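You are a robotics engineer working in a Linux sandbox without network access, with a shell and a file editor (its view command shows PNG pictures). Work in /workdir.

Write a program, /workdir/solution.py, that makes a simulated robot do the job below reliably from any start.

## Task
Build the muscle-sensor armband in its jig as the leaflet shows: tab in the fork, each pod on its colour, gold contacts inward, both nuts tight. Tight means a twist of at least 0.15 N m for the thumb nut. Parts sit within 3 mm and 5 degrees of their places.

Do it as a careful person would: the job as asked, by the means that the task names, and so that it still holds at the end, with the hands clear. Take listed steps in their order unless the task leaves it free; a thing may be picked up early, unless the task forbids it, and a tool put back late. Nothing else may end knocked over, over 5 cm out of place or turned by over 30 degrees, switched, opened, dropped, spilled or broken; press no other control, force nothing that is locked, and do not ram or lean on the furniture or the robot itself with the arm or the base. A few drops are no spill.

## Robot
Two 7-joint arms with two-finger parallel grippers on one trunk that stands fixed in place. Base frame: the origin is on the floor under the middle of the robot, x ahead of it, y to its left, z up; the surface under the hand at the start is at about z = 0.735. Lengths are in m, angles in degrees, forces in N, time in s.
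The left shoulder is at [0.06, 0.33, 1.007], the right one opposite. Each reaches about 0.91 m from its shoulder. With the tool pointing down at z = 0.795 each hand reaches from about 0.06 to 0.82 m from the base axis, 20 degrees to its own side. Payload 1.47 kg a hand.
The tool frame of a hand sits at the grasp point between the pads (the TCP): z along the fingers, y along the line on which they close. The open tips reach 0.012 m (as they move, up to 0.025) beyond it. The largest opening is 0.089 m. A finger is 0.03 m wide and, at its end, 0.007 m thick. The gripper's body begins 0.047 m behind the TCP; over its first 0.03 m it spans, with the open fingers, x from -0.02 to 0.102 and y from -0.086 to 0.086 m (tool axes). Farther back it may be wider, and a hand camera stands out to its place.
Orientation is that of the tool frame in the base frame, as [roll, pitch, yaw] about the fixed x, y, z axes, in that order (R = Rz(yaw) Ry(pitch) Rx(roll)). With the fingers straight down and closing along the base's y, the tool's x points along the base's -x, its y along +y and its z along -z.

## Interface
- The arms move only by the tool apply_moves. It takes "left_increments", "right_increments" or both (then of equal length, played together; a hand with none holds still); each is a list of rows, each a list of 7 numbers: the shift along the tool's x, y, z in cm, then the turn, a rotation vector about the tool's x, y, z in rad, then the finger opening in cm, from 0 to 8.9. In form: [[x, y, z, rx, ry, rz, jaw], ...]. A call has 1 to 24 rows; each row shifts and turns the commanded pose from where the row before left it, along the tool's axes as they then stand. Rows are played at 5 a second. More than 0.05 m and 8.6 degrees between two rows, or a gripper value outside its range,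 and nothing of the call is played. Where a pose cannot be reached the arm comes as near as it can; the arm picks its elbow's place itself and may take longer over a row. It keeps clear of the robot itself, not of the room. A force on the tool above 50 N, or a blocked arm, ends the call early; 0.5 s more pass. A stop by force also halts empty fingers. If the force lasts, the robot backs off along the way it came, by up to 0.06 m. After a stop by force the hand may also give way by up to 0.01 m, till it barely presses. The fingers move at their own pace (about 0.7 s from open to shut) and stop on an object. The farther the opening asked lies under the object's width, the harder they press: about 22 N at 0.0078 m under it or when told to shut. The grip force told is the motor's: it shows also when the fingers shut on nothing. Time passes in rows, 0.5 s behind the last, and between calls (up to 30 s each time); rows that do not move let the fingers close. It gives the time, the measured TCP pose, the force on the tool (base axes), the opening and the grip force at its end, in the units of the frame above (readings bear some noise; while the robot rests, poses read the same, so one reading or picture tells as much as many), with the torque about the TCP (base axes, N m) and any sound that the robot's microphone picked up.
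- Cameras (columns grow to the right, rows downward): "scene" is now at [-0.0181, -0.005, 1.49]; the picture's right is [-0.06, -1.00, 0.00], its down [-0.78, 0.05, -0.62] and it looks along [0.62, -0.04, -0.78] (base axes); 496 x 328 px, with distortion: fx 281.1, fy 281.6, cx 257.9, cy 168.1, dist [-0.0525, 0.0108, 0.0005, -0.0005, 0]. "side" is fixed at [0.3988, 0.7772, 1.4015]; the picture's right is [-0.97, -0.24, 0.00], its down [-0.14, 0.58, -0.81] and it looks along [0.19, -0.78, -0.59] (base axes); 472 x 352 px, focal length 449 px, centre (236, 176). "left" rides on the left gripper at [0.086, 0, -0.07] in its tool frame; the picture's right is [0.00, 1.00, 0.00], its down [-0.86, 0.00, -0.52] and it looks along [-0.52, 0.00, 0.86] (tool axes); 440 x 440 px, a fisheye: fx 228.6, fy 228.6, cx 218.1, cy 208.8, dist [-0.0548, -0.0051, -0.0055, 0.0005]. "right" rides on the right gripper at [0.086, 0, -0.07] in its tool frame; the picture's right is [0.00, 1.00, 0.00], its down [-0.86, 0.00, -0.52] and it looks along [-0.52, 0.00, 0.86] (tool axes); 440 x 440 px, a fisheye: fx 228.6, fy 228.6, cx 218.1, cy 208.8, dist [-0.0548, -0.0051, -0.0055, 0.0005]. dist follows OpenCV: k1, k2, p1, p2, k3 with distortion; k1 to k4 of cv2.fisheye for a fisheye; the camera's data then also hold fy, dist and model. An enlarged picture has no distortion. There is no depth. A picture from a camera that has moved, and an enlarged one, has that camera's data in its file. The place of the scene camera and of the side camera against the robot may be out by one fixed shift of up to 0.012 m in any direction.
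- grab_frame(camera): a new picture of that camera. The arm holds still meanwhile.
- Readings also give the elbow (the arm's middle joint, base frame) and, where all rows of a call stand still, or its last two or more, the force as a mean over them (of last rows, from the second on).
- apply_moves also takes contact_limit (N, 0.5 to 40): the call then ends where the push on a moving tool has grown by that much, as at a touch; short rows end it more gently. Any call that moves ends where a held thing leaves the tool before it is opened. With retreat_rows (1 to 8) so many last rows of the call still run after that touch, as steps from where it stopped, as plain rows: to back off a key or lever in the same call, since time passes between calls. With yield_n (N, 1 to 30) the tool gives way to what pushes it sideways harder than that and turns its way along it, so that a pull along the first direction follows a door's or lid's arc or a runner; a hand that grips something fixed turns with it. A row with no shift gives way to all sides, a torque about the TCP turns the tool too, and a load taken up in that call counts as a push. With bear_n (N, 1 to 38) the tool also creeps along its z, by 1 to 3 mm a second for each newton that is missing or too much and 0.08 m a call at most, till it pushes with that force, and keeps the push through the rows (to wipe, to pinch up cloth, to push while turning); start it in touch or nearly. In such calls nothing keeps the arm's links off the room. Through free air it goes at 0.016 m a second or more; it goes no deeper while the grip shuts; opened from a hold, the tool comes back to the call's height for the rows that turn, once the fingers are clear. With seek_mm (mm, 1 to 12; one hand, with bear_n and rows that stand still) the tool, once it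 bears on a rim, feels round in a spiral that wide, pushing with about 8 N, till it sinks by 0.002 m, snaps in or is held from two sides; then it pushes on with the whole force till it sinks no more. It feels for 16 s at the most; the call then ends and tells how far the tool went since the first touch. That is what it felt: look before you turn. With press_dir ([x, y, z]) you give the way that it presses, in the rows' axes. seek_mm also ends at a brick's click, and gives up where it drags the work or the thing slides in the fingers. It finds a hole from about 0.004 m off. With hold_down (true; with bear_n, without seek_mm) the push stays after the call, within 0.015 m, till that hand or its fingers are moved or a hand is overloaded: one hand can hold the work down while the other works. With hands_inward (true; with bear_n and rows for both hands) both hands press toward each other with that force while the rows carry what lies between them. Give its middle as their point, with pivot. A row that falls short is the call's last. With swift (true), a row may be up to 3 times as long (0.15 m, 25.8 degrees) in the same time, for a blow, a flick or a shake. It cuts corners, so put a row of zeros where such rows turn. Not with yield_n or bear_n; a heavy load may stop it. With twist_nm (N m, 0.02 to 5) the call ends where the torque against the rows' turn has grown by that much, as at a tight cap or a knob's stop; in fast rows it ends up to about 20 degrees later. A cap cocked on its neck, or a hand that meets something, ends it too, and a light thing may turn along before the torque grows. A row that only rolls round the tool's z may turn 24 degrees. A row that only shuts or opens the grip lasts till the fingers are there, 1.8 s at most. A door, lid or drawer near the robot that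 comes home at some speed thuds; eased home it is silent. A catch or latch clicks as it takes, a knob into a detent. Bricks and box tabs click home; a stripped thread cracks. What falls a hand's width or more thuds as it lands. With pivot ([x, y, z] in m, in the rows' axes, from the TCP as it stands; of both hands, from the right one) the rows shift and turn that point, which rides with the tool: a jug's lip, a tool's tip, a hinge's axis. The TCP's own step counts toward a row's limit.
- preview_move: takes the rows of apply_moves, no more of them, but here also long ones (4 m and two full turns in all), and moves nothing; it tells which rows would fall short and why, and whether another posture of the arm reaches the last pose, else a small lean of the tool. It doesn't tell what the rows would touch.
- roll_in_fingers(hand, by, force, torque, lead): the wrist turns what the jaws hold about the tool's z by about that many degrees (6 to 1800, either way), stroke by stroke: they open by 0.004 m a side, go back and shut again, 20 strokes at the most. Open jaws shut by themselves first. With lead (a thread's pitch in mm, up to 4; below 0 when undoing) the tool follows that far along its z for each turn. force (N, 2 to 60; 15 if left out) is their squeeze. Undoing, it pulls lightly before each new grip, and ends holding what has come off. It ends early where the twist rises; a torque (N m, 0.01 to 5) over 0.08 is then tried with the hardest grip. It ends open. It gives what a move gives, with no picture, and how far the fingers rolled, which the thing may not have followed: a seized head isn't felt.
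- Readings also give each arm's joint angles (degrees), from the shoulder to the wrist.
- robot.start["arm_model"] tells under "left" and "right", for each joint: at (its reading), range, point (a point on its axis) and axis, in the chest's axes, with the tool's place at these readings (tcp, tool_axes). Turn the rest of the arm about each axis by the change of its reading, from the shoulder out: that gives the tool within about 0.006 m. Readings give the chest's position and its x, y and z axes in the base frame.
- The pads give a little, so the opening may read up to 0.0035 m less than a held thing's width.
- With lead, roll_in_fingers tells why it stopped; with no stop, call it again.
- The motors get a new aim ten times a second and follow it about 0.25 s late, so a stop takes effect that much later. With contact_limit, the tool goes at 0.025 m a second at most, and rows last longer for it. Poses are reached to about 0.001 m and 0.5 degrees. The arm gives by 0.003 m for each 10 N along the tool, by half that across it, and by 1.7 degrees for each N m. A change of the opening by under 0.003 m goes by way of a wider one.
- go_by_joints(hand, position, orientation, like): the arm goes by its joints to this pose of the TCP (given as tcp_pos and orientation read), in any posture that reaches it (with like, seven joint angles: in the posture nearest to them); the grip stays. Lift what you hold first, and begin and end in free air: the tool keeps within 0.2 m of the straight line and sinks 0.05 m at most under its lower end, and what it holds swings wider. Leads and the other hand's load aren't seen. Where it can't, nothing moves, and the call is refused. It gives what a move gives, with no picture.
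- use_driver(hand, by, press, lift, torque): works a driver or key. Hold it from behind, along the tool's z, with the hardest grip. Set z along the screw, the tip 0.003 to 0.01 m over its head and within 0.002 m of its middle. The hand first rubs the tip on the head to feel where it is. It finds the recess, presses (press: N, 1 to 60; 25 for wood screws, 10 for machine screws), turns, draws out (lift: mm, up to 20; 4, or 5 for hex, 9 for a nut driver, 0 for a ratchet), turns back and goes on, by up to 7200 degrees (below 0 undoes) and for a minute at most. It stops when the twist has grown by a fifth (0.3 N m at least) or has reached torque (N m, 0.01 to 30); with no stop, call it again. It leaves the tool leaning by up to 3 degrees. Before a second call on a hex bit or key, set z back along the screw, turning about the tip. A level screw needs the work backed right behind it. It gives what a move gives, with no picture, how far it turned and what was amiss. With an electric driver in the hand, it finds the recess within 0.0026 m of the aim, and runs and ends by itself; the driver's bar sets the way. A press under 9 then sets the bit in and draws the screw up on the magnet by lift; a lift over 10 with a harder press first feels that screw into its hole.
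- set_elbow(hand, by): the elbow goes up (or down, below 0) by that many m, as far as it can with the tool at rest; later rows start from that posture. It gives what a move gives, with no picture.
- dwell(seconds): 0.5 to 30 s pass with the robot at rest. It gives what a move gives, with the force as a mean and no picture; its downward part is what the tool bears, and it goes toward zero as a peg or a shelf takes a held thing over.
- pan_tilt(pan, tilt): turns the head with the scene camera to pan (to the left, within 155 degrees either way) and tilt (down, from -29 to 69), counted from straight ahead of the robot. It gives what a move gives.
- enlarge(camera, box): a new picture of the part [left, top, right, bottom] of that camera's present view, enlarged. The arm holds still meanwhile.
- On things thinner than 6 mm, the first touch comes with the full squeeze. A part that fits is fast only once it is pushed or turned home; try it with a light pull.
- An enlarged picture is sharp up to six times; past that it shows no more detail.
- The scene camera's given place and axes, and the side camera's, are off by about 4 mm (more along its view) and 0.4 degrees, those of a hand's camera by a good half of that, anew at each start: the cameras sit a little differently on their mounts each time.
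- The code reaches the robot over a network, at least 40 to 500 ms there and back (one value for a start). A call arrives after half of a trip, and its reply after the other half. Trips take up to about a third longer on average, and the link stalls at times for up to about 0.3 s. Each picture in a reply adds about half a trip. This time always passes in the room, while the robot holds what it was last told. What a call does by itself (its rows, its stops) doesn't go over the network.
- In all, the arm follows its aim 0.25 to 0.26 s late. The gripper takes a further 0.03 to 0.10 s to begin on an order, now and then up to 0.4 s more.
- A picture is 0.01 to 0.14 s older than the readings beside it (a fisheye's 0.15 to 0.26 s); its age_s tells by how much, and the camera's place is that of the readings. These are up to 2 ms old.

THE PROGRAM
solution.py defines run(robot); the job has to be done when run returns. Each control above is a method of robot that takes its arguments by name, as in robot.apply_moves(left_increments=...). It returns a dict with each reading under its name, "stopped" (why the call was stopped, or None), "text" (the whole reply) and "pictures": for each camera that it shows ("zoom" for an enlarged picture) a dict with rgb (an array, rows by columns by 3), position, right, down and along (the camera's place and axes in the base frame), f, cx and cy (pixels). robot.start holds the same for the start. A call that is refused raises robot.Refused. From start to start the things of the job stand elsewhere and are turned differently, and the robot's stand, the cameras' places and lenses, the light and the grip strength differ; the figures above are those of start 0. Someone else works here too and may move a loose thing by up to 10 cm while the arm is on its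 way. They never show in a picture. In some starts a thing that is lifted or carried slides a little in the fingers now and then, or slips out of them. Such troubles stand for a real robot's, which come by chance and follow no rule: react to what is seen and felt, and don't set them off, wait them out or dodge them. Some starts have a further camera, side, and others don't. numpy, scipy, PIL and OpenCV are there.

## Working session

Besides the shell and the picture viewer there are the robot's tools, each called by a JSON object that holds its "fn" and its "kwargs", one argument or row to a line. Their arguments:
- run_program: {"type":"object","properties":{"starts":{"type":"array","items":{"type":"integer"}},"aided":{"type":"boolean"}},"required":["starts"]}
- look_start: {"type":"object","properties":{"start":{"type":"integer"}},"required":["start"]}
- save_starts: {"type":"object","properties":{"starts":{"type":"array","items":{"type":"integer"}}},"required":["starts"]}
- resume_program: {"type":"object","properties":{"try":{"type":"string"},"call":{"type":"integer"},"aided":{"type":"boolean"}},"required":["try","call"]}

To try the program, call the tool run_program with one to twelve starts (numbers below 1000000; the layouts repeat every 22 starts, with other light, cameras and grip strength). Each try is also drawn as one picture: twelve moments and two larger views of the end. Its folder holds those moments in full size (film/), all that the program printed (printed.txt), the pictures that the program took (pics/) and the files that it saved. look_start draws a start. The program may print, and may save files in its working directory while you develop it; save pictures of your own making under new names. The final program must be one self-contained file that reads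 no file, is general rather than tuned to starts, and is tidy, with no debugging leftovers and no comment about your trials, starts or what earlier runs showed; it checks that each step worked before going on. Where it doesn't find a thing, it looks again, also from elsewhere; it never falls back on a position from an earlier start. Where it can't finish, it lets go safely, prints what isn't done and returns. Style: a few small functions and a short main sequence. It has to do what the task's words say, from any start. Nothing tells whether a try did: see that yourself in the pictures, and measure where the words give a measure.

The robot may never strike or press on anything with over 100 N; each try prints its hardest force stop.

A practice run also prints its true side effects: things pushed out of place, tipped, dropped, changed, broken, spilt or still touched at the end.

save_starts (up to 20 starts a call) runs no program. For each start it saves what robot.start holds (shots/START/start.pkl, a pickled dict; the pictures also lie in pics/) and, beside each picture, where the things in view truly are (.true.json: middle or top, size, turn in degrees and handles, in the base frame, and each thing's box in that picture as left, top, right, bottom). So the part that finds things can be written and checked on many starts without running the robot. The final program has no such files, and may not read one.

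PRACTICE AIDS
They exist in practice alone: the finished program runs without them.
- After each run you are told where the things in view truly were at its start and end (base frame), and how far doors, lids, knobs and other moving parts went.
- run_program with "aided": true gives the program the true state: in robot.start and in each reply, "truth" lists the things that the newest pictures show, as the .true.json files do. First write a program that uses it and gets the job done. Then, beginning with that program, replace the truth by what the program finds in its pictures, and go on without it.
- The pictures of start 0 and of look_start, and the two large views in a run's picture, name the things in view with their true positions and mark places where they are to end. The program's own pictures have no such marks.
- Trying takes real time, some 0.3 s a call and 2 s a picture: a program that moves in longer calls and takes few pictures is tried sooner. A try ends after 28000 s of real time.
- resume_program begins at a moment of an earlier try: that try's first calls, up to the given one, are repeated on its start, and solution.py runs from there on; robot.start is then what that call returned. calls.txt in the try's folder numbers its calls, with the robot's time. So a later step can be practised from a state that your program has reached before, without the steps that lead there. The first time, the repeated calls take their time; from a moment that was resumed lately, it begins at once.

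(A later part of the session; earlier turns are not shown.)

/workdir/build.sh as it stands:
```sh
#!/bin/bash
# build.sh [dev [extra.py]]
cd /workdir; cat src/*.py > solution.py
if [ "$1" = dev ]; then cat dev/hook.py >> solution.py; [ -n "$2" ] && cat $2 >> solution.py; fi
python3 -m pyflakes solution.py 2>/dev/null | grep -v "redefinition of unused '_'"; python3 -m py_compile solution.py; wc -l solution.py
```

```bash
cd /workdir && ./build.sh dev && cat dev/hook.py && cp -r src src_v5
```

```text
1582 solution.py


# ================================================================ DEV HOOK (not in the final file)
import time as _time, pickle as _pickle, sys as _sys, traceback as _tb
np.set_printoptions(suppress=True, precision=1, linewidth=220)
_log = open('log.txt', 'w'); _S = dict(n=0, link=None, t0=_time.time(), truth=[])
def LOG(*a):
    t = _S['link'].now['time_s'] if _S['link'] else 0
    print('%6.1f' % t, *a, file=_log, flush=True)
def fmt(T):
    if T is None: return 'None'
    return '(%.1f %.1f %.1f|yaw %.1f tilt %.1f)' % (*(T[:3, 3] * 1000), np.degrees(np.arctan2(T[1, 0], T[0, 0])), min(angle(T[:3, 2], Z), angle(T[:3, 2], -Z)))
def diff(A, B):
    return 'd%s r%s' % ((A - B)[:3, 3] * 1000, np.degrees(rotvec(A[:3, :3] @ B[:3, :3].T)))
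def wrap(owner, name):
    def deco(new):
        old = getattr(owner, name) if owner else globals()[name]
        def f(*a, **k): return new(old, *a, **k)
        setattr(owner, name, f) if owner else globals().__setitem__(name, f)
    return deco
def overlay(view, items, tag): return save(picture(view, items, 1), tag)
def picture(view, items, scale):
    im = cv2.resize((255 * (np.clip(view.rgb, 0, 255) / 255.) ** 0.8).astype('u1'), None, fx=scale, fy=scale, interpolation=cv2.INTER_CUBIC)
    for it in items:
        (_, uv, _, _), _, _ = view.outline(*it)
        for u in np.round((uv + 0.5) * scale - 0.5).astype(int): im[u[1]:u[1] + 2, u[0]:u[0] + 2] = (255, 0, 255)
    return im
def save(im, tag):
    _S['n'] += 1
    cv2.imwrite('o%03d_%s.jpg' % (_S['n'], tag.replace(' ', '')), im[..., ::-1], [1, 88])
    return 'o%03d' % _S['n']
@wrap(Link, '__call__')
def _(old, self, control, **k):
    _S['link'] = self; _S['calls'] = _S.get('calls', 0) + 1
    if _time.time() - _S['t0'] > REAL_LIMIT: raise RuntimeError('dev time limit')
    try: r = old(self, control, **k)
    except Trouble as e: _S['calls'] -= 1; LOG('   REFUSED', e, {a: b for a, b in k.items() if 'incr' not in a}); raise
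    if r.get('truth'): _S['truth'] = r['truth']
    if control in ('roll_in_fingers',) or r['stopped']:
        LOG('   call', _S['calls'], control, {a: b for a, b in k.items() if 'incr' not in a}, 'stopped:', r['stopped'], '|', ' / '.join(l for l in r['text'].split('\n') if not l.startswith(('left_', 'right_', 'chest', 'head', 'time'))))
    return r
@wrap(Arm, 'move')
def _(old, self, *path, **k):
    r = old(self, *path, **k)
    LOG('     move', _S['calls'], self.name, len(path), k, fmt(self.pose), diff(self.pose, path[-1]), 'F', self.read('force'), 'gap %.1f' % (self.read('finger_gap') * 1000), self.read('grasp_force'), 'ey %.2f q3 %.0f q7 %.0f' % (self.read('elbow')[1], self.read('joint angles')[2], self.read('joint angles')[6]), '' if r else 'STOP')
    return r
@wrap(Arm, 'jump')
def _(old, self, T):
    r = old(self, T); LOG('     jump', _S['calls'], self.name, fmt(T), diff(self.pose, T), 'elbow', self.read('elbow'), r); return r
@wrap(None, 'locate')
def _(old, views, shape, guesses, radius, play, blockers=(), tries=4, also=()):
    r = old(views, shape, guesses, radius, play, blockers, tries, also)
    _S['last'] = views, shape, r, blockers, guesses
    _S.setdefault('all', []).append((r, guesses, list(also))); del _S['all'][:-8]
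    return r
@wrap(None, 'way_round')
def _(old, views, shape, match, flips, play, blockers, *a):
    r = old(views, shape, match, flips, play, blockers, *a)
    if distance(r.pose, match.pose)[1] > 90: _S['all'].append((r, None, None)); LOG('   flipped', shape.colour, '%.2f %.0f -> %.2f %.0f' % (match.grade, match.merit, r.grade, r.merit))
    _S['last'] = views, shape, r, blockers, None
    return r
def keep(tag, T=None):
    views, shape, (T1, merit, grade), blockers, guesses = _S['last']
    T = T1 if T is None else T
    ims = [picture(v, [(shape, T, blockers)], 1) for v in views]
    h = max(i.shape[0] for i in ims)
    name = save(np.hstack([np.pad(i, ((0, h - i.shape[0]), (0, 0), (0, 0))) for i in ims]), tag)
    if KEEP: _pickle.dump(dict(views=[dict(told=v.told, f=v.f, centre=v.centre, hands=v.hands, table=v.table, rgb=np.clip(v.rgb, 0, 255).astype('u1')) for v in views], mount=views[0].camera.mount, cast=views[0].camera.cast, T=T, blockers=blockers, guesses=_S['all'][0][1], also=_S['all'][0][2], tag=tag, colour=shape.colour), open(name + '.pkl', 'wb'))
    return '%s %s %s' % (name, ' '.join('g%.2f m%.0f' % (r[2], r[1]) for r, *_ in _S['all']), fmt(T))
def true_near(part, T):
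    kind = 'sensor pod' if 'pod' in part.name and 'ring' not in part.name else 'thumb nut' if 'nut' in part.name else part.name
    m = carry(T, part.shape.middle); c = [t for t in _S['truth'] if t.get('name') == kind and 'centre' in t]
    if not c: return ''
    t = min(c, key=lambda t: np.linalg.norm(np.array(t['centre']) - m))
    return 'truth-mid %s tilt %s yaw %s' % ((np.array(t['centre']) - m) * 1000, t.get('tilt'), t.get('yaw'))
@wrap(Cell, 'inspect')
def _(old, self, arm, part):
    before = part.pose; _S['all'] = []; t = _time.time()
    r = old(self, arm, part)
    LOG('  inspect', part.name, r, keep('inspect_' + part.name), diff(_S['last'][2][0], before), true_near(part, _S['last'][2][0]), 'real %.0f' % (_time.time() - t))
    return r
@wrap(None, 'measure')
def _(old, cell, arm, part, grip):
    _S['last'] = None; _S['all'] = []
    try:
        r = old(cell, arm, part, grip)
    finally:
        if _S['last']: LOG('  measure', part.name, keep('held_' + part.name), 'in tool', diff(inv(arm.pose) @ _S['last'][2][0], inv(grip.pose)), true_near(part, _S['last'][2][0]))
    return r
def dump(cell):
    things = [cell.jig, cell.leaflet, *cell.parts]
    start = {k: v for k, v in cell.link.robot.start.items() if k != 'truth'} if 'start' not in _S else _S['start']
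    start = dict(start, pictures={k: dict(p, rgb=np.zeros(p['rgb'].shape[:2], bool)) for k, p in start['pictures'].items()})
    _pickle.dump(dict(calls=_S['calls'], start=start, now={k: v for k, v in cell.link.now.items() if k != 'pictures'}, things=[(t.pose, t.grade, t.done, t.last_at, t.not_at, t.pushes) for t in things], casts=[c.cast for c in (cell.head, *(a.camera for a in cell.arms))],
        arms=[(a.aim, a.jaw, a.camera.mount) for a in cell.arms], rest=(cell.head.mount, cell.head_pose, cell.floor, cell.wall, cell.clutter)), open('state_%04d.pkl' % _S['calls'], 'wb'))
def restore(robot, path):
    d = _pickle.load(open(path, 'rb')); _S['calls'] = d['calls']; _S['start'] = d['start']
    class R: start = d['start']
    cell = Cell(R); cell.link.robot = robot; cell.link.now.update(d['now']); _S['link'] = cell.link
    for t, v in zip([cell.jig, cell.leaflet, *cell.parts], d['things']): t.pose, t.grade, t.done, t.last_at, t.not_at, t.pushes = (*v, 0)[:6]
    for c, v in zip((cell.head, *(a.camera for a in cell.arms)), d.get('casts', ())): c.cast = v
    for a, v in zip(cell.arms, d['arms']): a.aim, a.jaw, a.camera.mount = v
    cell.head.mount, cell.head_pose, cell.floor, cell.wall, cell.clutter = d['rest']
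    return cell
@wrap(Cell, 'survey')
def _(old, self):
    dump(self); LOG('state', _S['calls'])
    before = {p.name: p.pose for p in self.parts}; t = _time.time()
    old(self)
    LOG('survey', overlay(self.overview, [(t.shape, t.pose) for t in self.known()], 'survey'), 'real %.0f' % (_time.time() - t), 'total %.0f cpu %.0f rss %.0f' % (_time.time() - _S['t0'], _time.process_time(), __import__('resource').getrusage(0).ru_maxrss / 1000))
    for p in self.parts:
        if p.pose is not before[p.name] or p.pose is None: LOG('  found', p.name, '%.2f' % p.grade, fmt(p.pose))
@wrap(Cell, 'calibrate')
def _(old, self, arm, *a):
    views = []; look = arm.look
    arm.look = lambda *b: views.append(look(*b)) or views[-1]
    try: old(self, arm, *a)
    finally:
        del arm.look
        m = arm.camera.mount
        LOG('calibrate', arm.name, fmt(self.jig.pose), 'mount', m[:3, 3] * 1000, np.degrees(rotvec(m[:3, :3])).round(2).tolist(), [(overlay(v, [(self.jig.shape, self.jig.pose)], 'cal'), '%.2f' % judge(v, self.jig.shape, self.jig.pose)[1]) for v in views], 'leaflet', fmt(self.leaflet.pose))
        if KEEP: _pickle.dump([dict(told=v.told, f=v.f, centre=v.centre, rgb=v.rgb.astype('u1'), mount=m, J=self.jig.pose) for v in views], open('cal_%s.pkl' % arm.name, 'wb'))
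@wrap(None, 'plan')
def _(old, cell, part, goals):
    t = _time.time(); r = old(cell, part, goals)
    LOG('  plan', part.name, r and (r[0].name, fmt(r[1].pose), r[1].width, fmt(r[2])), 'real %.1f' % (_time.time() - t))
    return r
@wrap(None, 'lower')
def _(old, *a):
    r = old(*a); LOG('  lower: sunk %.1f left %.1f' % (r * 1000, (a[2] - r) * 1000), diff(a[0].pose, a[1])); return r
@wrap(None, 'transfer')
def _(old, cell, part, goals, way):
    LOG('TRANSFER', part.name, 'seat' if goals[0].seat else 'aside', fmt(part.pose))
    try: old(cell, part, goals, way)
    except Trouble as e:
        LOG('TROUBLE', e); raise
    LOG('RESULT', part.name, 'done' if part.done else 'not seated', fmt(part.pose))
@wrap(None, 'run')
def _(old, robot):
    try: old(robot)
    except Exception: LOG(_tb.format_exc()); raise
    LOG('END real %.0f' % (_time.time() - _S['t0']))
@wrap(Cell, 'seek')
def _(old, self, part):
    LOG('SEEK', part.name, part.grade, fmt(part.pose), part.last_at)
    try: return old(self, part)
    finally: LOG('  sought', '%.2f' % part.grade, fmt(part.pose))
@wrap(None, 'push_home')
def _(old, arm, part, T):
    old(arm, part, T); LOG('  pushed: left %.1f' % ((arm.pose - T)[2, 3] * 1000))
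@wrap(None, 'clear_hands')
def _(old, cell):
    import sys; e = sys.exc_info()[1]
    LOG('CLEAR', e)
    if e is not None and not isinstance(e, Trouble): LOG('BUG', _tb.format_exc())
    old(cell)
KEEP = True; REAL_LIMIT = 9000
@wrap(None, 'feel_round')
def _(old, arm):
    r = old(arm); LOG('  felt: sunk %.1f' % (r * 1000)); return r
```

{"fn": "run_program", "kwargs": {
  "starts": [9,10,11,12,13,14,15,16],
  "aided": false
}}

```text
start 9: the program ran to its end; ended at 1529 s after 608 calls; force stops 0; side effects: none; picture: runs/025_start9/film.png
truly, at the start (base frame, m): pod ring middle [0.618, 0.226, 0.768], turned -79.0 degrees; top ring middle [0.637, -0.202, 0.74], turned -99.0 degrees; sensor pod middle [0.693, -0.045, 0.77], turned 63.0 degrees; sensor pod middle [0.676, -0.229, 0.772], turned 62.0 degrees; sensor pod middle [0.887, -0.294, 0.762], turned -152.0 degrees; sensor pod middle [0.51, 0.094, 0.762], turned 146.0 degrees; sensor pod middle [0.654, 0.009, 0.77], turned -68.0 degrees; sensor pod middle [0.5, 0.148, 0.762], turned -21.0 degrees; sensor pod middle [0.652, 0.384, 0.762], turned -45.0 degrees; sensor pod middle [0.41, -0.204, 0.762], turned 169.0 degrees; thumb nut middle [0.505, -0.033, 0.742], turned 57.0 degrees; thumb nut middle [0.513, -0.25, 0.742], turned -143.0 degrees
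truly, at the end (base frame, m): pod ring middle [0.647, 0.0, 0.776], turned -90.0 degrees; top ring middle [0.655, 0.001, 0.794], turned -90.0 degrees; sensor pod middle [0.686, -0.041, 0.771], turned 36.0 degrees; sensor pod middle [0.705, -0.015, 0.771], turned 72.0 degrees; sensor pod middle [0.705, 0.017, 0.771], turned 108.0 degrees; sensor pod middle [0.685, 0.043, 0.771], turned 144.0 degrees; sensor pod middle [0.624, 0.042, 0.771], turned -144.0 degrees; sensor pod middle [0.605, 0.016, 0.771], turned -108.0 degrees; sensor pod middle [0.606, -0.016, 0.771], turned -72.0 degrees; sensor pod middle [0.625, -0.042, 0.771], turned -36.0 degrees; thumb nut middle [0.655, 0.053, 0.806], turned 108.0 degrees; thumb nut middle [0.656, -0.053, 0.806], turned -172.0 degrees
The armband is built.

start 10: the program ran to its end; ended at 1194 s after 559 calls; force stops 0; side effects: none; picture: runs/025_start10/film.png
truly, at the start (base frame, m): pod ring middle [0.5, 0.27, 0.768], turned -90.0 degrees; top ring middle [0.53, -0.154, 0.74], turned 21.0 degrees; sensor pod middle [0.588, 0.074, 0.77], turned -67.0 degrees; sensor pod middle [0.484, 0.015, 0.762], turned -121.0 degrees; sensor pod middle [0.626, 0.22, 0.762], turned 140.0 degrees; sensor pod middle [0.647, 0.287, 0.762], turned 63.0 degrees; sensor pod middle [0.636, -0.291, 0.762], turned 176.0 degrees; sensor pod middle [0.631, 0.473, 0.762], turned 147.0 degrees; sensor pod middle [0.827, 0.422, 0.762], turned 63.0 degrees; sensor pod middle [0.707, 0.177, 0.77], turned -165.0 degrees; thumb nut middle [0.658, -0.046, 0.742], turned -161.0 degrees; thumb nut middle [0.78, -0.151, 0.742], turned -2.0 degrees
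truly, at the end (base frame, m): pod ring middle [0.647, 0.101, 0.776], turned -89.0 degrees; top ring middle [0.53, -0.154, 0.74], turned 21.0 degrees; sensor pod middle [0.686, 0.059, 0.771], turned 36.0 degrees; sensor pod middle [0.705, 0.085, 0.771], turned 73.0 degrees; sensor pod middle [0.705, 0.117, 0.771], turned 108.0 degrees; sensor pod middle [0.686, 0.143, 0.771], turned 145.0 degrees; sensor pod middle [0.636, -0.291, 0.762], turned 176.0 degrees; sensor pod middle [0.631, 0.473, 0.762], turned 147.0 degrees; sensor pod middle [0.782, 0.325, 0.749], turned -157.0 degrees; sensor pod middle [0.625, 0.058, 0.771], turned -35.0 degrees; thumb nut middle [0.658, -0.046, 0.742], turned -161.0 degrees; thumb nut middle [0.78, -0.151, 0.742], turned -2.0 degrees
A step failed: the left arm was stopped on its way.
A step failed: no grip on the white pod is free.
A step failed: no grip on the white pod is free.
A step failed: no grip on the white pod is free.
A step failed: no grip on the white pod is free.
A step failed: no grip on the white pod is free.
A step failed: no grip on the white pod is free.
A step failed: no grip on the white pod is free.
A step failed: no grip on the white pod is free.
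A step failed: no grip on the white pod is free.
A step failed: no grip on the white pod is free.
A step failed: no grip on the white pod is free.
Not done: white pod, purple pod, blue pod, top ring, first nut, second nut.

start 11: the program ran to its end; ended at 1013 s after 494 calls; force stops 0; side effects: none; picture: runs/025_start11/film.png
truly, at the start (base frame, m): pod ring middle [0.539, 0.348, 0.768], turned 121.0 degrees; top ring middle [0.669, -0.019, 0.74], turned 155.0 degrees; sensor pod middle [0.847, 0.443, 0.748], turned -123.0 degrees; sensor pod middle [0.714, 0.239, 0.77], turned -39.0 degrees; sensor pod middle [0.536, 0.129, 0.762], turned -139.0 degrees; sensor pod middle [0.655, 0.486, 0.762], turned 169.0 degrees; sensor pod middle [0.694, 0.104, 0.762], turned 147.0 degrees; sensor pod middle [0.685, 0.393, 0.762], turned -72.0 degrees; sensor pod middle [0.89, 0.492, 0.743], turned -116.0 degrees; sensor pod middle [0.451, -0.081, 0.762], turned -24.0 degrees; thumb nut middle [0.784, -0.158, 0.742], turned 171.0 degrees; thumb nut middle [0.563, 0.201, 0.742], turned -110.0 degrees
truly, at the end (base frame, m): pod ring middle [0.697, 0.2, 0.776], turned -89.0 degrees; top ring middle [0.669, -0.019, 0.74], turned 155.0 degrees; sensor pod middle [0.847, 0.443, 0.748], turned -123.0 degrees; sensor pod middle [0.754, 0.185, 0.771], turned 72.0 degrees; sensor pod middle [0.754, 0.217, 0.771], turned 108.0 degrees; sensor pod middle [0.735, 0.243, 0.771], turned 144.0 degrees; sensor pod middle [0.491, 0.054, 0.762], turned 135.0 degrees; sensor pod middle [0.685, 0.393, 0.762], turned -72.0 degrees; sensor pod middle [0.89, 0.492, 0.743], turned -116.0 degrees; sensor pod middle [0.451, -0.081, 0.762], turned -24.0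 degrees; thumb nut middle [0.784, -0.158, 0.742], turned 171.0 degrees; thumb nut middle [0.563, 0.201, 0.742], turned -110.0 degrees
A step failed: the blue pod is not in the fingers.
A step failed: the left arm was stopped on its way.
A step failed: no grip on the red pod is free.
A step failed: no grip on the red pod is free.
A step failed: no grip on the red pod is free.
A step failed: no grip on the red pod is free.
A step failed: no grip on the red pod is free.
A step failed: no grip on the red pod is free.
A step failed: no grip on the red pod is free.
A step failed: no grip on the red pod is free.
A step failed: no grip on the red pod is free.
A step failed: no grip on the red pod is free.
A step failed: no grip on the red pod is free.
A step failed: no grip on the red pod is free.
Not done: red pod, black pod, white pod, purple pod, blue pod, top ring, first nut, second nut.

start 12: the program ran to its end; ended at 2179 s after 923 calls; force stops 0; side effects: none; picture: runs/025_start12/film.png
truly, at the start (base frame, m): pod ring middle [0.425, 0.136, 0.768], turned -48.0 degrees; top ring middle [0.569, -0.09, 0.74], turned -99.0 degrees; sensor pod middle [0.664, 0.144, 0.77], turned -18.0 degrees; sensor pod middle [0.578, -0.209, 0.762], turned 32.0 degrees; sensor pod middle [0.549, -0.078, 0.743], turned -26.0 degrees; sensor pod middle [0.787, 0.173, 0.762], turned -21.0 degrees; sensor pod middle [0.775, 0.125, 0.762], turned -128.0 degrees; sensor pod middle [0.662, 0.073, 0.77], turned -135.0 degrees; sensor pod middle [0.628, -0.021, 0.743], turned -143.0 degrees; sensor pod middle [0.653, -0.206, 0.762], turned -72.0 degrees; thumb nut middle [0.707, -0.103, 0.742], turned 78.0 degrees; thumb nut middle [0.878, -0.184,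 0.742], turned -179.0 degrees
truly, at the end (base frame, m): pod ring middle [0.647, 0.101, 0.776], turned -89.0 degrees; top ring middle [0.655, 0.101, 0.794], turned -90.0 degrees; sensor pod middle [0.686, 0.058, 0.771], turned 36.0 degrees; sensor pod middle [0.705, 0.085, 0.771], turned 72.0 degrees; sensor pod middle [0.704, 0.117, 0.771], turned 108.0 degrees; sensor pod middle [0.685, 0.143, 0.771], turned 144.0 degrees; sensor pod middle [0.624, 0.142, 0.771], turned -143.0 degrees; sensor pod middle [0.605, 0.116, 0.771], turned -107.0 degrees; sensor pod middle [0.605, 0.084, 0.771], turned -72.0 degrees; sensor pod middle [0.625, 0.058, 0.771], turned -36.0 degrees; thumb nut middle [0.654, 0.154, 0.806], turned 38.0 degrees; thumb nut middle [0.656, 0.048, 0.806], turned 99.0 degrees
A step failed: the yellow pod is not in the fingers.
A step failed: the yellow pod is not in the fingers.
A step failed: the yellow pod is not in the fingers.
A step failed: the first nut is not in the fingers.
A step failed: no grip on the first nut is free.
A step failed: no grip on the first nut is free.
A step failed: no grip on the first nut is free.
A step failed: no grip on the first nut is free.
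A step failed: the hand met something on its way to the first nut.
The armband is built.

start 13: the program ran to its end; ended at 4594 s after 1781 calls; force stops 0; side effects: none; picture: runs/025_start13/film.png
truly, at the start (base frame, m): pod ring middle [0.542, 0.302, 0.768], turned 67.0 degrees; top ring middle [0.643, -0.012, 0.74], turned 77.0 degrees; sensor pod middle [0.799, 0.542, 0.762], turned -158.0 degrees; sensor pod middle [0.519, -0.165, 0.762], turned 102.0 degrees; sensor pod middle [0.448, -0.043, 0.762], turned 132.0 degrees; sensor pod middle [0.676, 0.346, 0.762], turned 178.0 degrees; sensor pod middle [0.679, 0.299, 0.762], turned -83.0 degrees; sensor pod middle [0.685, 0.524, 0.748], turned 27.0 degrees; sensor pod middle [0.679, 0.163, 0.77], turned -77.0 degrees; sensor pod middle [0.602, 0.145, 0.77], turned -133.0 degrees; thumb nut middle [0.508, -0.08, 0.742], turned -113.0 degrees; thumb nut middle [0.828, -0.177, 0.742], turned -24.0 degrees
truly, at the end (base frame, m): pod ring middle [0.647, 0.15, 0.776], turned -90.0 degrees; top ring middle [0.654, 0.15, 0.794], turned 90.0 degrees; sensor pod middle [0.685, 0.108, 0.771], turned 36.0 degrees; sensor pod middle [0.704, 0.134, 0.771], turned 72.0 degrees; sensor pod middle [0.704, 0.166, 0.771], turned 108.0 degrees; sensor pod middle [0.685, 0.192, 0.771], turned 144.0 degrees; sensor pod middle [0.624, 0.192, 0.771], turned -144.0 degrees; sensor pod middle [0.605, 0.166, 0.771], turned -108.0 degrees; sensor pod middle [0.605, 0.134, 0.771], turned -72.0 degrees; sensor pod middle [0.624, 0.108, 0.771], turned -36.0 degrees; thumb nut middle [0.655, 0.097, 0.806], turned -152.0 degrees; thumb nut middle [0.654, 0.203, 0.806], turned 72.0 degrees
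A step failed: the red pod is not in the fingers.
A step failed: the right arm was stopped on its way.
A step failed: the black pod is not in the fingers.
A step failed: the right arm was stopped on its way.
A step failed: the black pod cannot be set down as it is held.
A step failed: the right arm was stopped on its way.
The armband is built.

start 14: the program ran to its end; ended at 2306 s after 943 calls; force stops 0; side effects: none; picture: runs/025_start14/film.png
truly, at the start (base frame, m): pod ring middle [0.616, 0.242, 0.768], turned -7.0 degrees; top ring middle [0.517, -0.105, 0.74], turned -105.0 degrees; sensor pod middle [0.632, 0.095, 0.77], turned -88.0 degrees; sensor pod middle [0.668, -0.132, 0.762], turned 135.0 degrees; sensor pod middle [0.498, 0.048, 0.762], turned 148.0 degrees; sensor pod middle [0.775, 0.167, 0.762], turned 52.0 degrees; sensor pod middle [0.693, -0.056, 0.744], turned -114.0 degrees; sensor pod middle [0.689, 0.376, 0.762], turned 76.0 degrees; sensor pod middle [0.693, 0.061, 0.77], turned 15.0 degrees; sensor pod middle [0.485, -0.283, 0.762], turned -35.0 degrees; thumb nut middle [0.81, -0.237, 0.742], turned -126.0 degrees; thumb nut middle [0.704, -0.223, 0.742], turned -39.0 degrees; leaflet middle [0.915, 0.109, 0.868], turned -91.0 degrees
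truly, at the end (base frame, m): pod ring middle [0.647, 0.05, 0.776], turned -90.0 degrees; top ring middle [0.655, 0.05, 0.794], turned -90.0 degrees; sensor pod middle [0.686, 0.008, 0.771], turned 36.0 degrees; sensor pod middle [0.705, 0.034, 0.771], turned 72.0 degrees; sensor pod middle [0.704, 0.066, 0.771], turned 108.0 degrees; sensor pod middle [0.685, 0.092, 0.771], turned 144.0 degrees; sensor pod middle [0.624, 0.092, 0.771], turned -144.0 degrees; sensor pod middle [0.605, 0.066, 0.771], turned -108.0 degrees; sensor pod middle [0.606, 0.034, 0.771], turned -72.0 degrees; sensor pod middle [0.625, 0.008, 0.771], turned -36.0 degrees; thumb nut middle [0.655, -0.003, 0.806], turned -177.0 degrees; thumb nut middle [0.655, 0.103, 0.806], turned -86.0 degrees
A step failed: no grip on the black pod is free.
A step failed: no grip on the black pod is free.
A step failed: the black pod is no longer there.
A step failed: the second nut is not in the fingers.
The armband is built.

start 15: the program ran to its end; ended at 2014 s after 655 calls; force stops 0; side effects: none; picture: runs/025_start15/film.png
truly, at the start (base frame, m): pod ring middle [0.583, 0.196, 0.768], turned 82.0 degrees; top ring middle [0.574, -0.19, 0.74], turned -147.0 degrees; sensor pod middle [0.467, 0.063, 0.762], turned 58.0 degrees; sensor pod middle [0.442, -0.01, 0.762], turned -6.0 degrees; sensor pod middle [0.501, -0.079, 0.762], turned 75.0 degrees; sensor pod middle [0.81, 0.292, 0.762], turned 133.0 degrees; sensor pod middle [0.693, -0.224, 0.762], turned 127.0 degrees; sensor pod middle [0.765, 0.078, 0.759], turned -1.0 degrees; sensor pod middle [0.637, 0.31, 0.762], turned 38.0 degrees; sensor pod middle [0.561, 0.049, 0.77], turned 10.0 degrees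; thumb nut middle [0.832, -0.271, 0.742], turned 166.0 degrees; thumb nut middle [0.655, -0.337, 0.742], turned 9.0 degrees
truly, at the end (base frame, m): pod ring middle [0.647, 0.0, 0.776], turned -90.0 degrees; top ring middle [0.655, 0.0, 0.794], turned -90.0 degrees; sensor pod middle [0.685, -0.042, 0.771], turned 36.0 degrees; sensor pod middle [0.704, -0.016, 0.771], turned 72.0 degrees; sensor pod middle [0.704, 0.016, 0.771], turned 108.0 degrees; sensor pod middle [0.685, 0.043, 0.771], turned 144.0 degrees; sensor pod middle [0.623, 0.042, 0.771], turned -144.0 degrees; sensor pod middle [0.605, 0.016, 0.771], turned -108.0 degrees; sensor pod middle [0.605, -0.016, 0.771], turned -72.0 degrees; sensor pod middle [0.624, -0.042, 0.771], turned -36.0 degrees; thumb nut middle [0.655, -0.053, 0.806], turned 115.0 degrees; thumb nut middle [0.654, 0.053, 0.806], turned -41.0 degrees
A step failed: the hand met something on its way to the purple pod.
A step failed: the right arm was stopped on its way.
The armband is built.

start 16: the program ran to its end; ended at 2374 s after 1035 calls; force stops 0; side effects: none; picture: runs/025_start16/film.png
truly, at the start (base frame, m): pod ring middle [0.616, 0.244, 0.768], turned -55.0 degrees; top ring middle [0.5, -0.002, 0.74], turned -170.0 degrees; sensor pod middle [0.698, 0.08, 0.77], turned -179.0 degrees; sensor pod middle [0.602, -0.145, 0.762], turned -79.0 degrees; sensor pod middle [0.829, 0.008, 0.762], turned -167.0 degrees; sensor pod middle [0.716, 0.379, 0.762], turned -109.0 degrees; sensor pod middle [0.458, -0.226, 0.762], turned -107.0 degrees; sensor pod middle [0.667, -0.092, 0.762], turned 135.0 degrees; sensor pod middle [0.73, 0.489, 0.762], turned 161.0 degrees; sensor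 pod middle [0.704, -0.219, 0.762], turned -4.0 degrees; thumb nut middle [0.63, -0.199, 0.742], turned -139.0 degrees; thumb nut middle [0.726, -0.179, 0.742], turned 19.0 degrees
truly, at the end (base frame, m): pod ring middle [0.697, 0.05, 0.776], turned -90.0 degrees; top ring middle [0.705, 0.05, 0.794], turned 90.0 degrees; sensor pod middle [0.736, 0.008, 0.771], turned 36.0 degrees; sensor pod middle [0.755, 0.034, 0.771], turned 72.0 degrees; sensor pod middle [0.755, 0.066, 0.771], turned 108.0 degrees; sensor pod middle [0.736, 0.092, 0.771], turned 144.0 degrees; sensor pod middle [0.674, 0.092, 0.771], turned -144.0 degrees; sensor pod middle [0.656, 0.066, 0.771], turned -108.0 degrees; sensor pod middle [0.656, 0.034, 0.771], turned -72.0 degrees; sensor pod middle [0.675, 0.008, 0.771], turned -36.0 degrees; thumb nut middle [0.499, -0.035, 0.742], turned -166.0 degrees; thumb nut middle [0.705, 0.103, 0.806], turned -51.0 degrees
A step failed: the first nut is not in the fingers.
A step failed: the second nut is not in the fingers.
Not done: second nut.
```

```bash
cd /workdir && for s in 9 10 11 12 13 14 15 16; do echo == $s; grep -E "BUG|TROUBLE|REFUSED|END|CLEAR" runs/025_start$s/log.txt | cut -c1-220; done; cat tools/lg.sh
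```

```text
== 9
1517.9 CLEAR None
1529.0 END real 3231
== 10
 808.1    REFUSED go_by_joints was refused: it found no way there; nothing moved {'hand': 'left', 'position': [0.6022153998390931, 0.09733083177142128, 0.9041837498394668], 'orientation': [-179.972069874054, 14.909014058
 811.2 TROUBLE the left arm was stopped on its way
 811.2 CLEAR the left arm was stopped on its way
 916.0 CLEAR no grip on the white pod is free
 941.9 CLEAR no grip on the white pod is free
 968.5 CLEAR no grip on the white pod is free
 994.6 CLEAR no grip on the white pod is free
1021.9 CLEAR no grip on the white pod is free
1049.8 CLEAR no grip on the white pod is free
1077.6 CLEAR no grip on the white pod is free
1106.1 CLEAR no grip on the white pod is free
1132.3 CLEAR no grip on the white pod is free
1158.1 CLEAR no grip on the white pod is free
1183.3 CLEAR no grip on the white pod is free
1193.6 CLEAR None
1193.6 END real 2640
== 11
 246.2 TROUBLE the blue pod is not in the fingers
 246.2 CLEAR the blue pod is not in the fingers
 327.1 TROUBLE the left arm was stopped on its way
 327.1 CLEAR the left arm was stopped on its way
 705.4 CLEAR no grip on the red pod is free
 734.8 CLEAR no grip on the red pod is free
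 763.5 CLEAR no grip on the red pod is free
 792.0 CLEAR no grip on the red pod is free
 817.2 CLEAR no grip on the red pod is free
 844.8 CLEAR no grip on the red pod is free
 870.4 CLEAR no grip on the red pod is free
 895.6 CLEAR no grip on the red pod is free
 921.6 CLEAR no grip on the red pod is free
 948.0 CLEAR no grip on the red pod is free
 974.0 CLEAR no grip on the red pod is free
1001.0 CLEAR no grip on the red pod is free
1012.9 CLEAR None
1012.9 END real 2358
== 12
 463.1 TROUBLE the yellow pod is not in the fingers
 463.1 CLEAR the yellow pod is not in the fingers
 501.2 TROUBLE the yellow pod is not in the fingers
 501.2 CLEAR the yellow pod is not in the fingers
 534.8 TROUBLE the yellow pod is not in the fingers
 534.8 CLEAR the yellow pod is not in the fingers
 646.9    REFUSED go_by_joints was refused: it found no way there; nothing moved {'hand': 'right', 'position': [0.44943431457505095, 0.19856568542494984, 0.8726189619537343], 'orientation': [180.0, 45.0, 135.0], 'like': 
1072.1    REFUSED go_by_joints was refused: it found no way there; nothing moved {'hand': 'right', 'position': [0.4705656854249495, 0.19743431457505137, 0.8726189619537343], 'orientation': [180.0, 45.0, 135.0], 'like': [
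1410.1 TROUBLE the first nut is not in the fingers
1410.1 CLEAR the first nut is not in the fingers
1441.9 TROUBLE no grip on the first nut is free
1441.9 CLEAR no grip on the first nut is free
1471.5 CLEAR no grip on the first nut is free
1501.1 TROUBLE no grip on the first nut is free
1501.1 CLEAR no grip on the first nut is free
1533.2 CLEAR no grip on the first nut is free
1575.3 TROUBLE the hand met something on its way to the first nut
1575.3 CLEAR the hand met something on its way to the first nut
2168.2 CLEAR None
2178.6 END real 4156
== 13
2027.8 TROUBLE the red pod is not in the fingers
2027.8 CLEAR the red pod is not in the fingers
2292.4 TROUBLE the right arm was stopped on its way
2292.4 CLEAR the right arm was stopped on its way
2426.1 TROUBLE the black pod is not in the fingers
2426.1 CLEAR the black pod is not in the fingers
2702.0    REFUSED go_by_joints was refused: it found no way there; nothing moved {'hand': 'right', 'position': [0.4636501299485032, -0.02434987005149657, 0.8862600765258881], 'orientation': [180.0, -59.999999999999986, 4
2842.0 TROUBLE the right arm was stopped on its way
2842.0 CLEAR the right arm was stopped on its way
2982.8 TROUBLE the black pod cannot be set down as it is held
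2982.8 CLEAR the black pod cannot be set down as it is held
3851.5 TROUBLE the right arm was stopped on its way
3851.5 CLEAR the right arm was stopped on its way
4584.8 CLEAR None
4593.7 END real 8226
== 14
 936.4 CLEAR no grip on the black pod is free
 965.3 CLEAR no grip on the black pod is free
 991.8 TROUBLE the black pod is no longer there
 991.8 CLEAR the black pod is no longer there
2001.7 TROUBLE the second nut is not in the fingers
2001.7 CLEAR the second nut is not in the fingers
2295.1 CLEAR None
2305.6 END real 4902
== 15
1149.6 TROUBLE the hand met something on its way to the purple pod
1149.6 CLEAR the hand met something on its way to the purple pod
1750.4 TROUBLE the right arm was stopped on its way
1750.4 CLEAR the right arm was stopped on its way
2004.6 CLEAR None
2014.2 END real 4082
== 16
1094.7 TROUBLE the first nut is not in the fingers
1094.7 CLEAR the first nut is not in the fingers
1789.5 TROUBLE the second nut is not in the fingers
1789.5 CLEAR the second nut is not in the fingers
2365.8 CLEAR None
2373.6 END real 4691
#!/bin/bash
# lg.sh run_folder [from_time to_time]: log without plain moves
awk -v a=${2:-0} -v b=${3:-99999} '($1+0>=a && $1+0<=b)' runs/$1/log.txt | grep -v "^ *[0-9.]*      move .*[0-9] $" | grep -v "      jump\| state \|call .* apply_moves {'contact_limit'" | cut -c1-${W:-210}
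```

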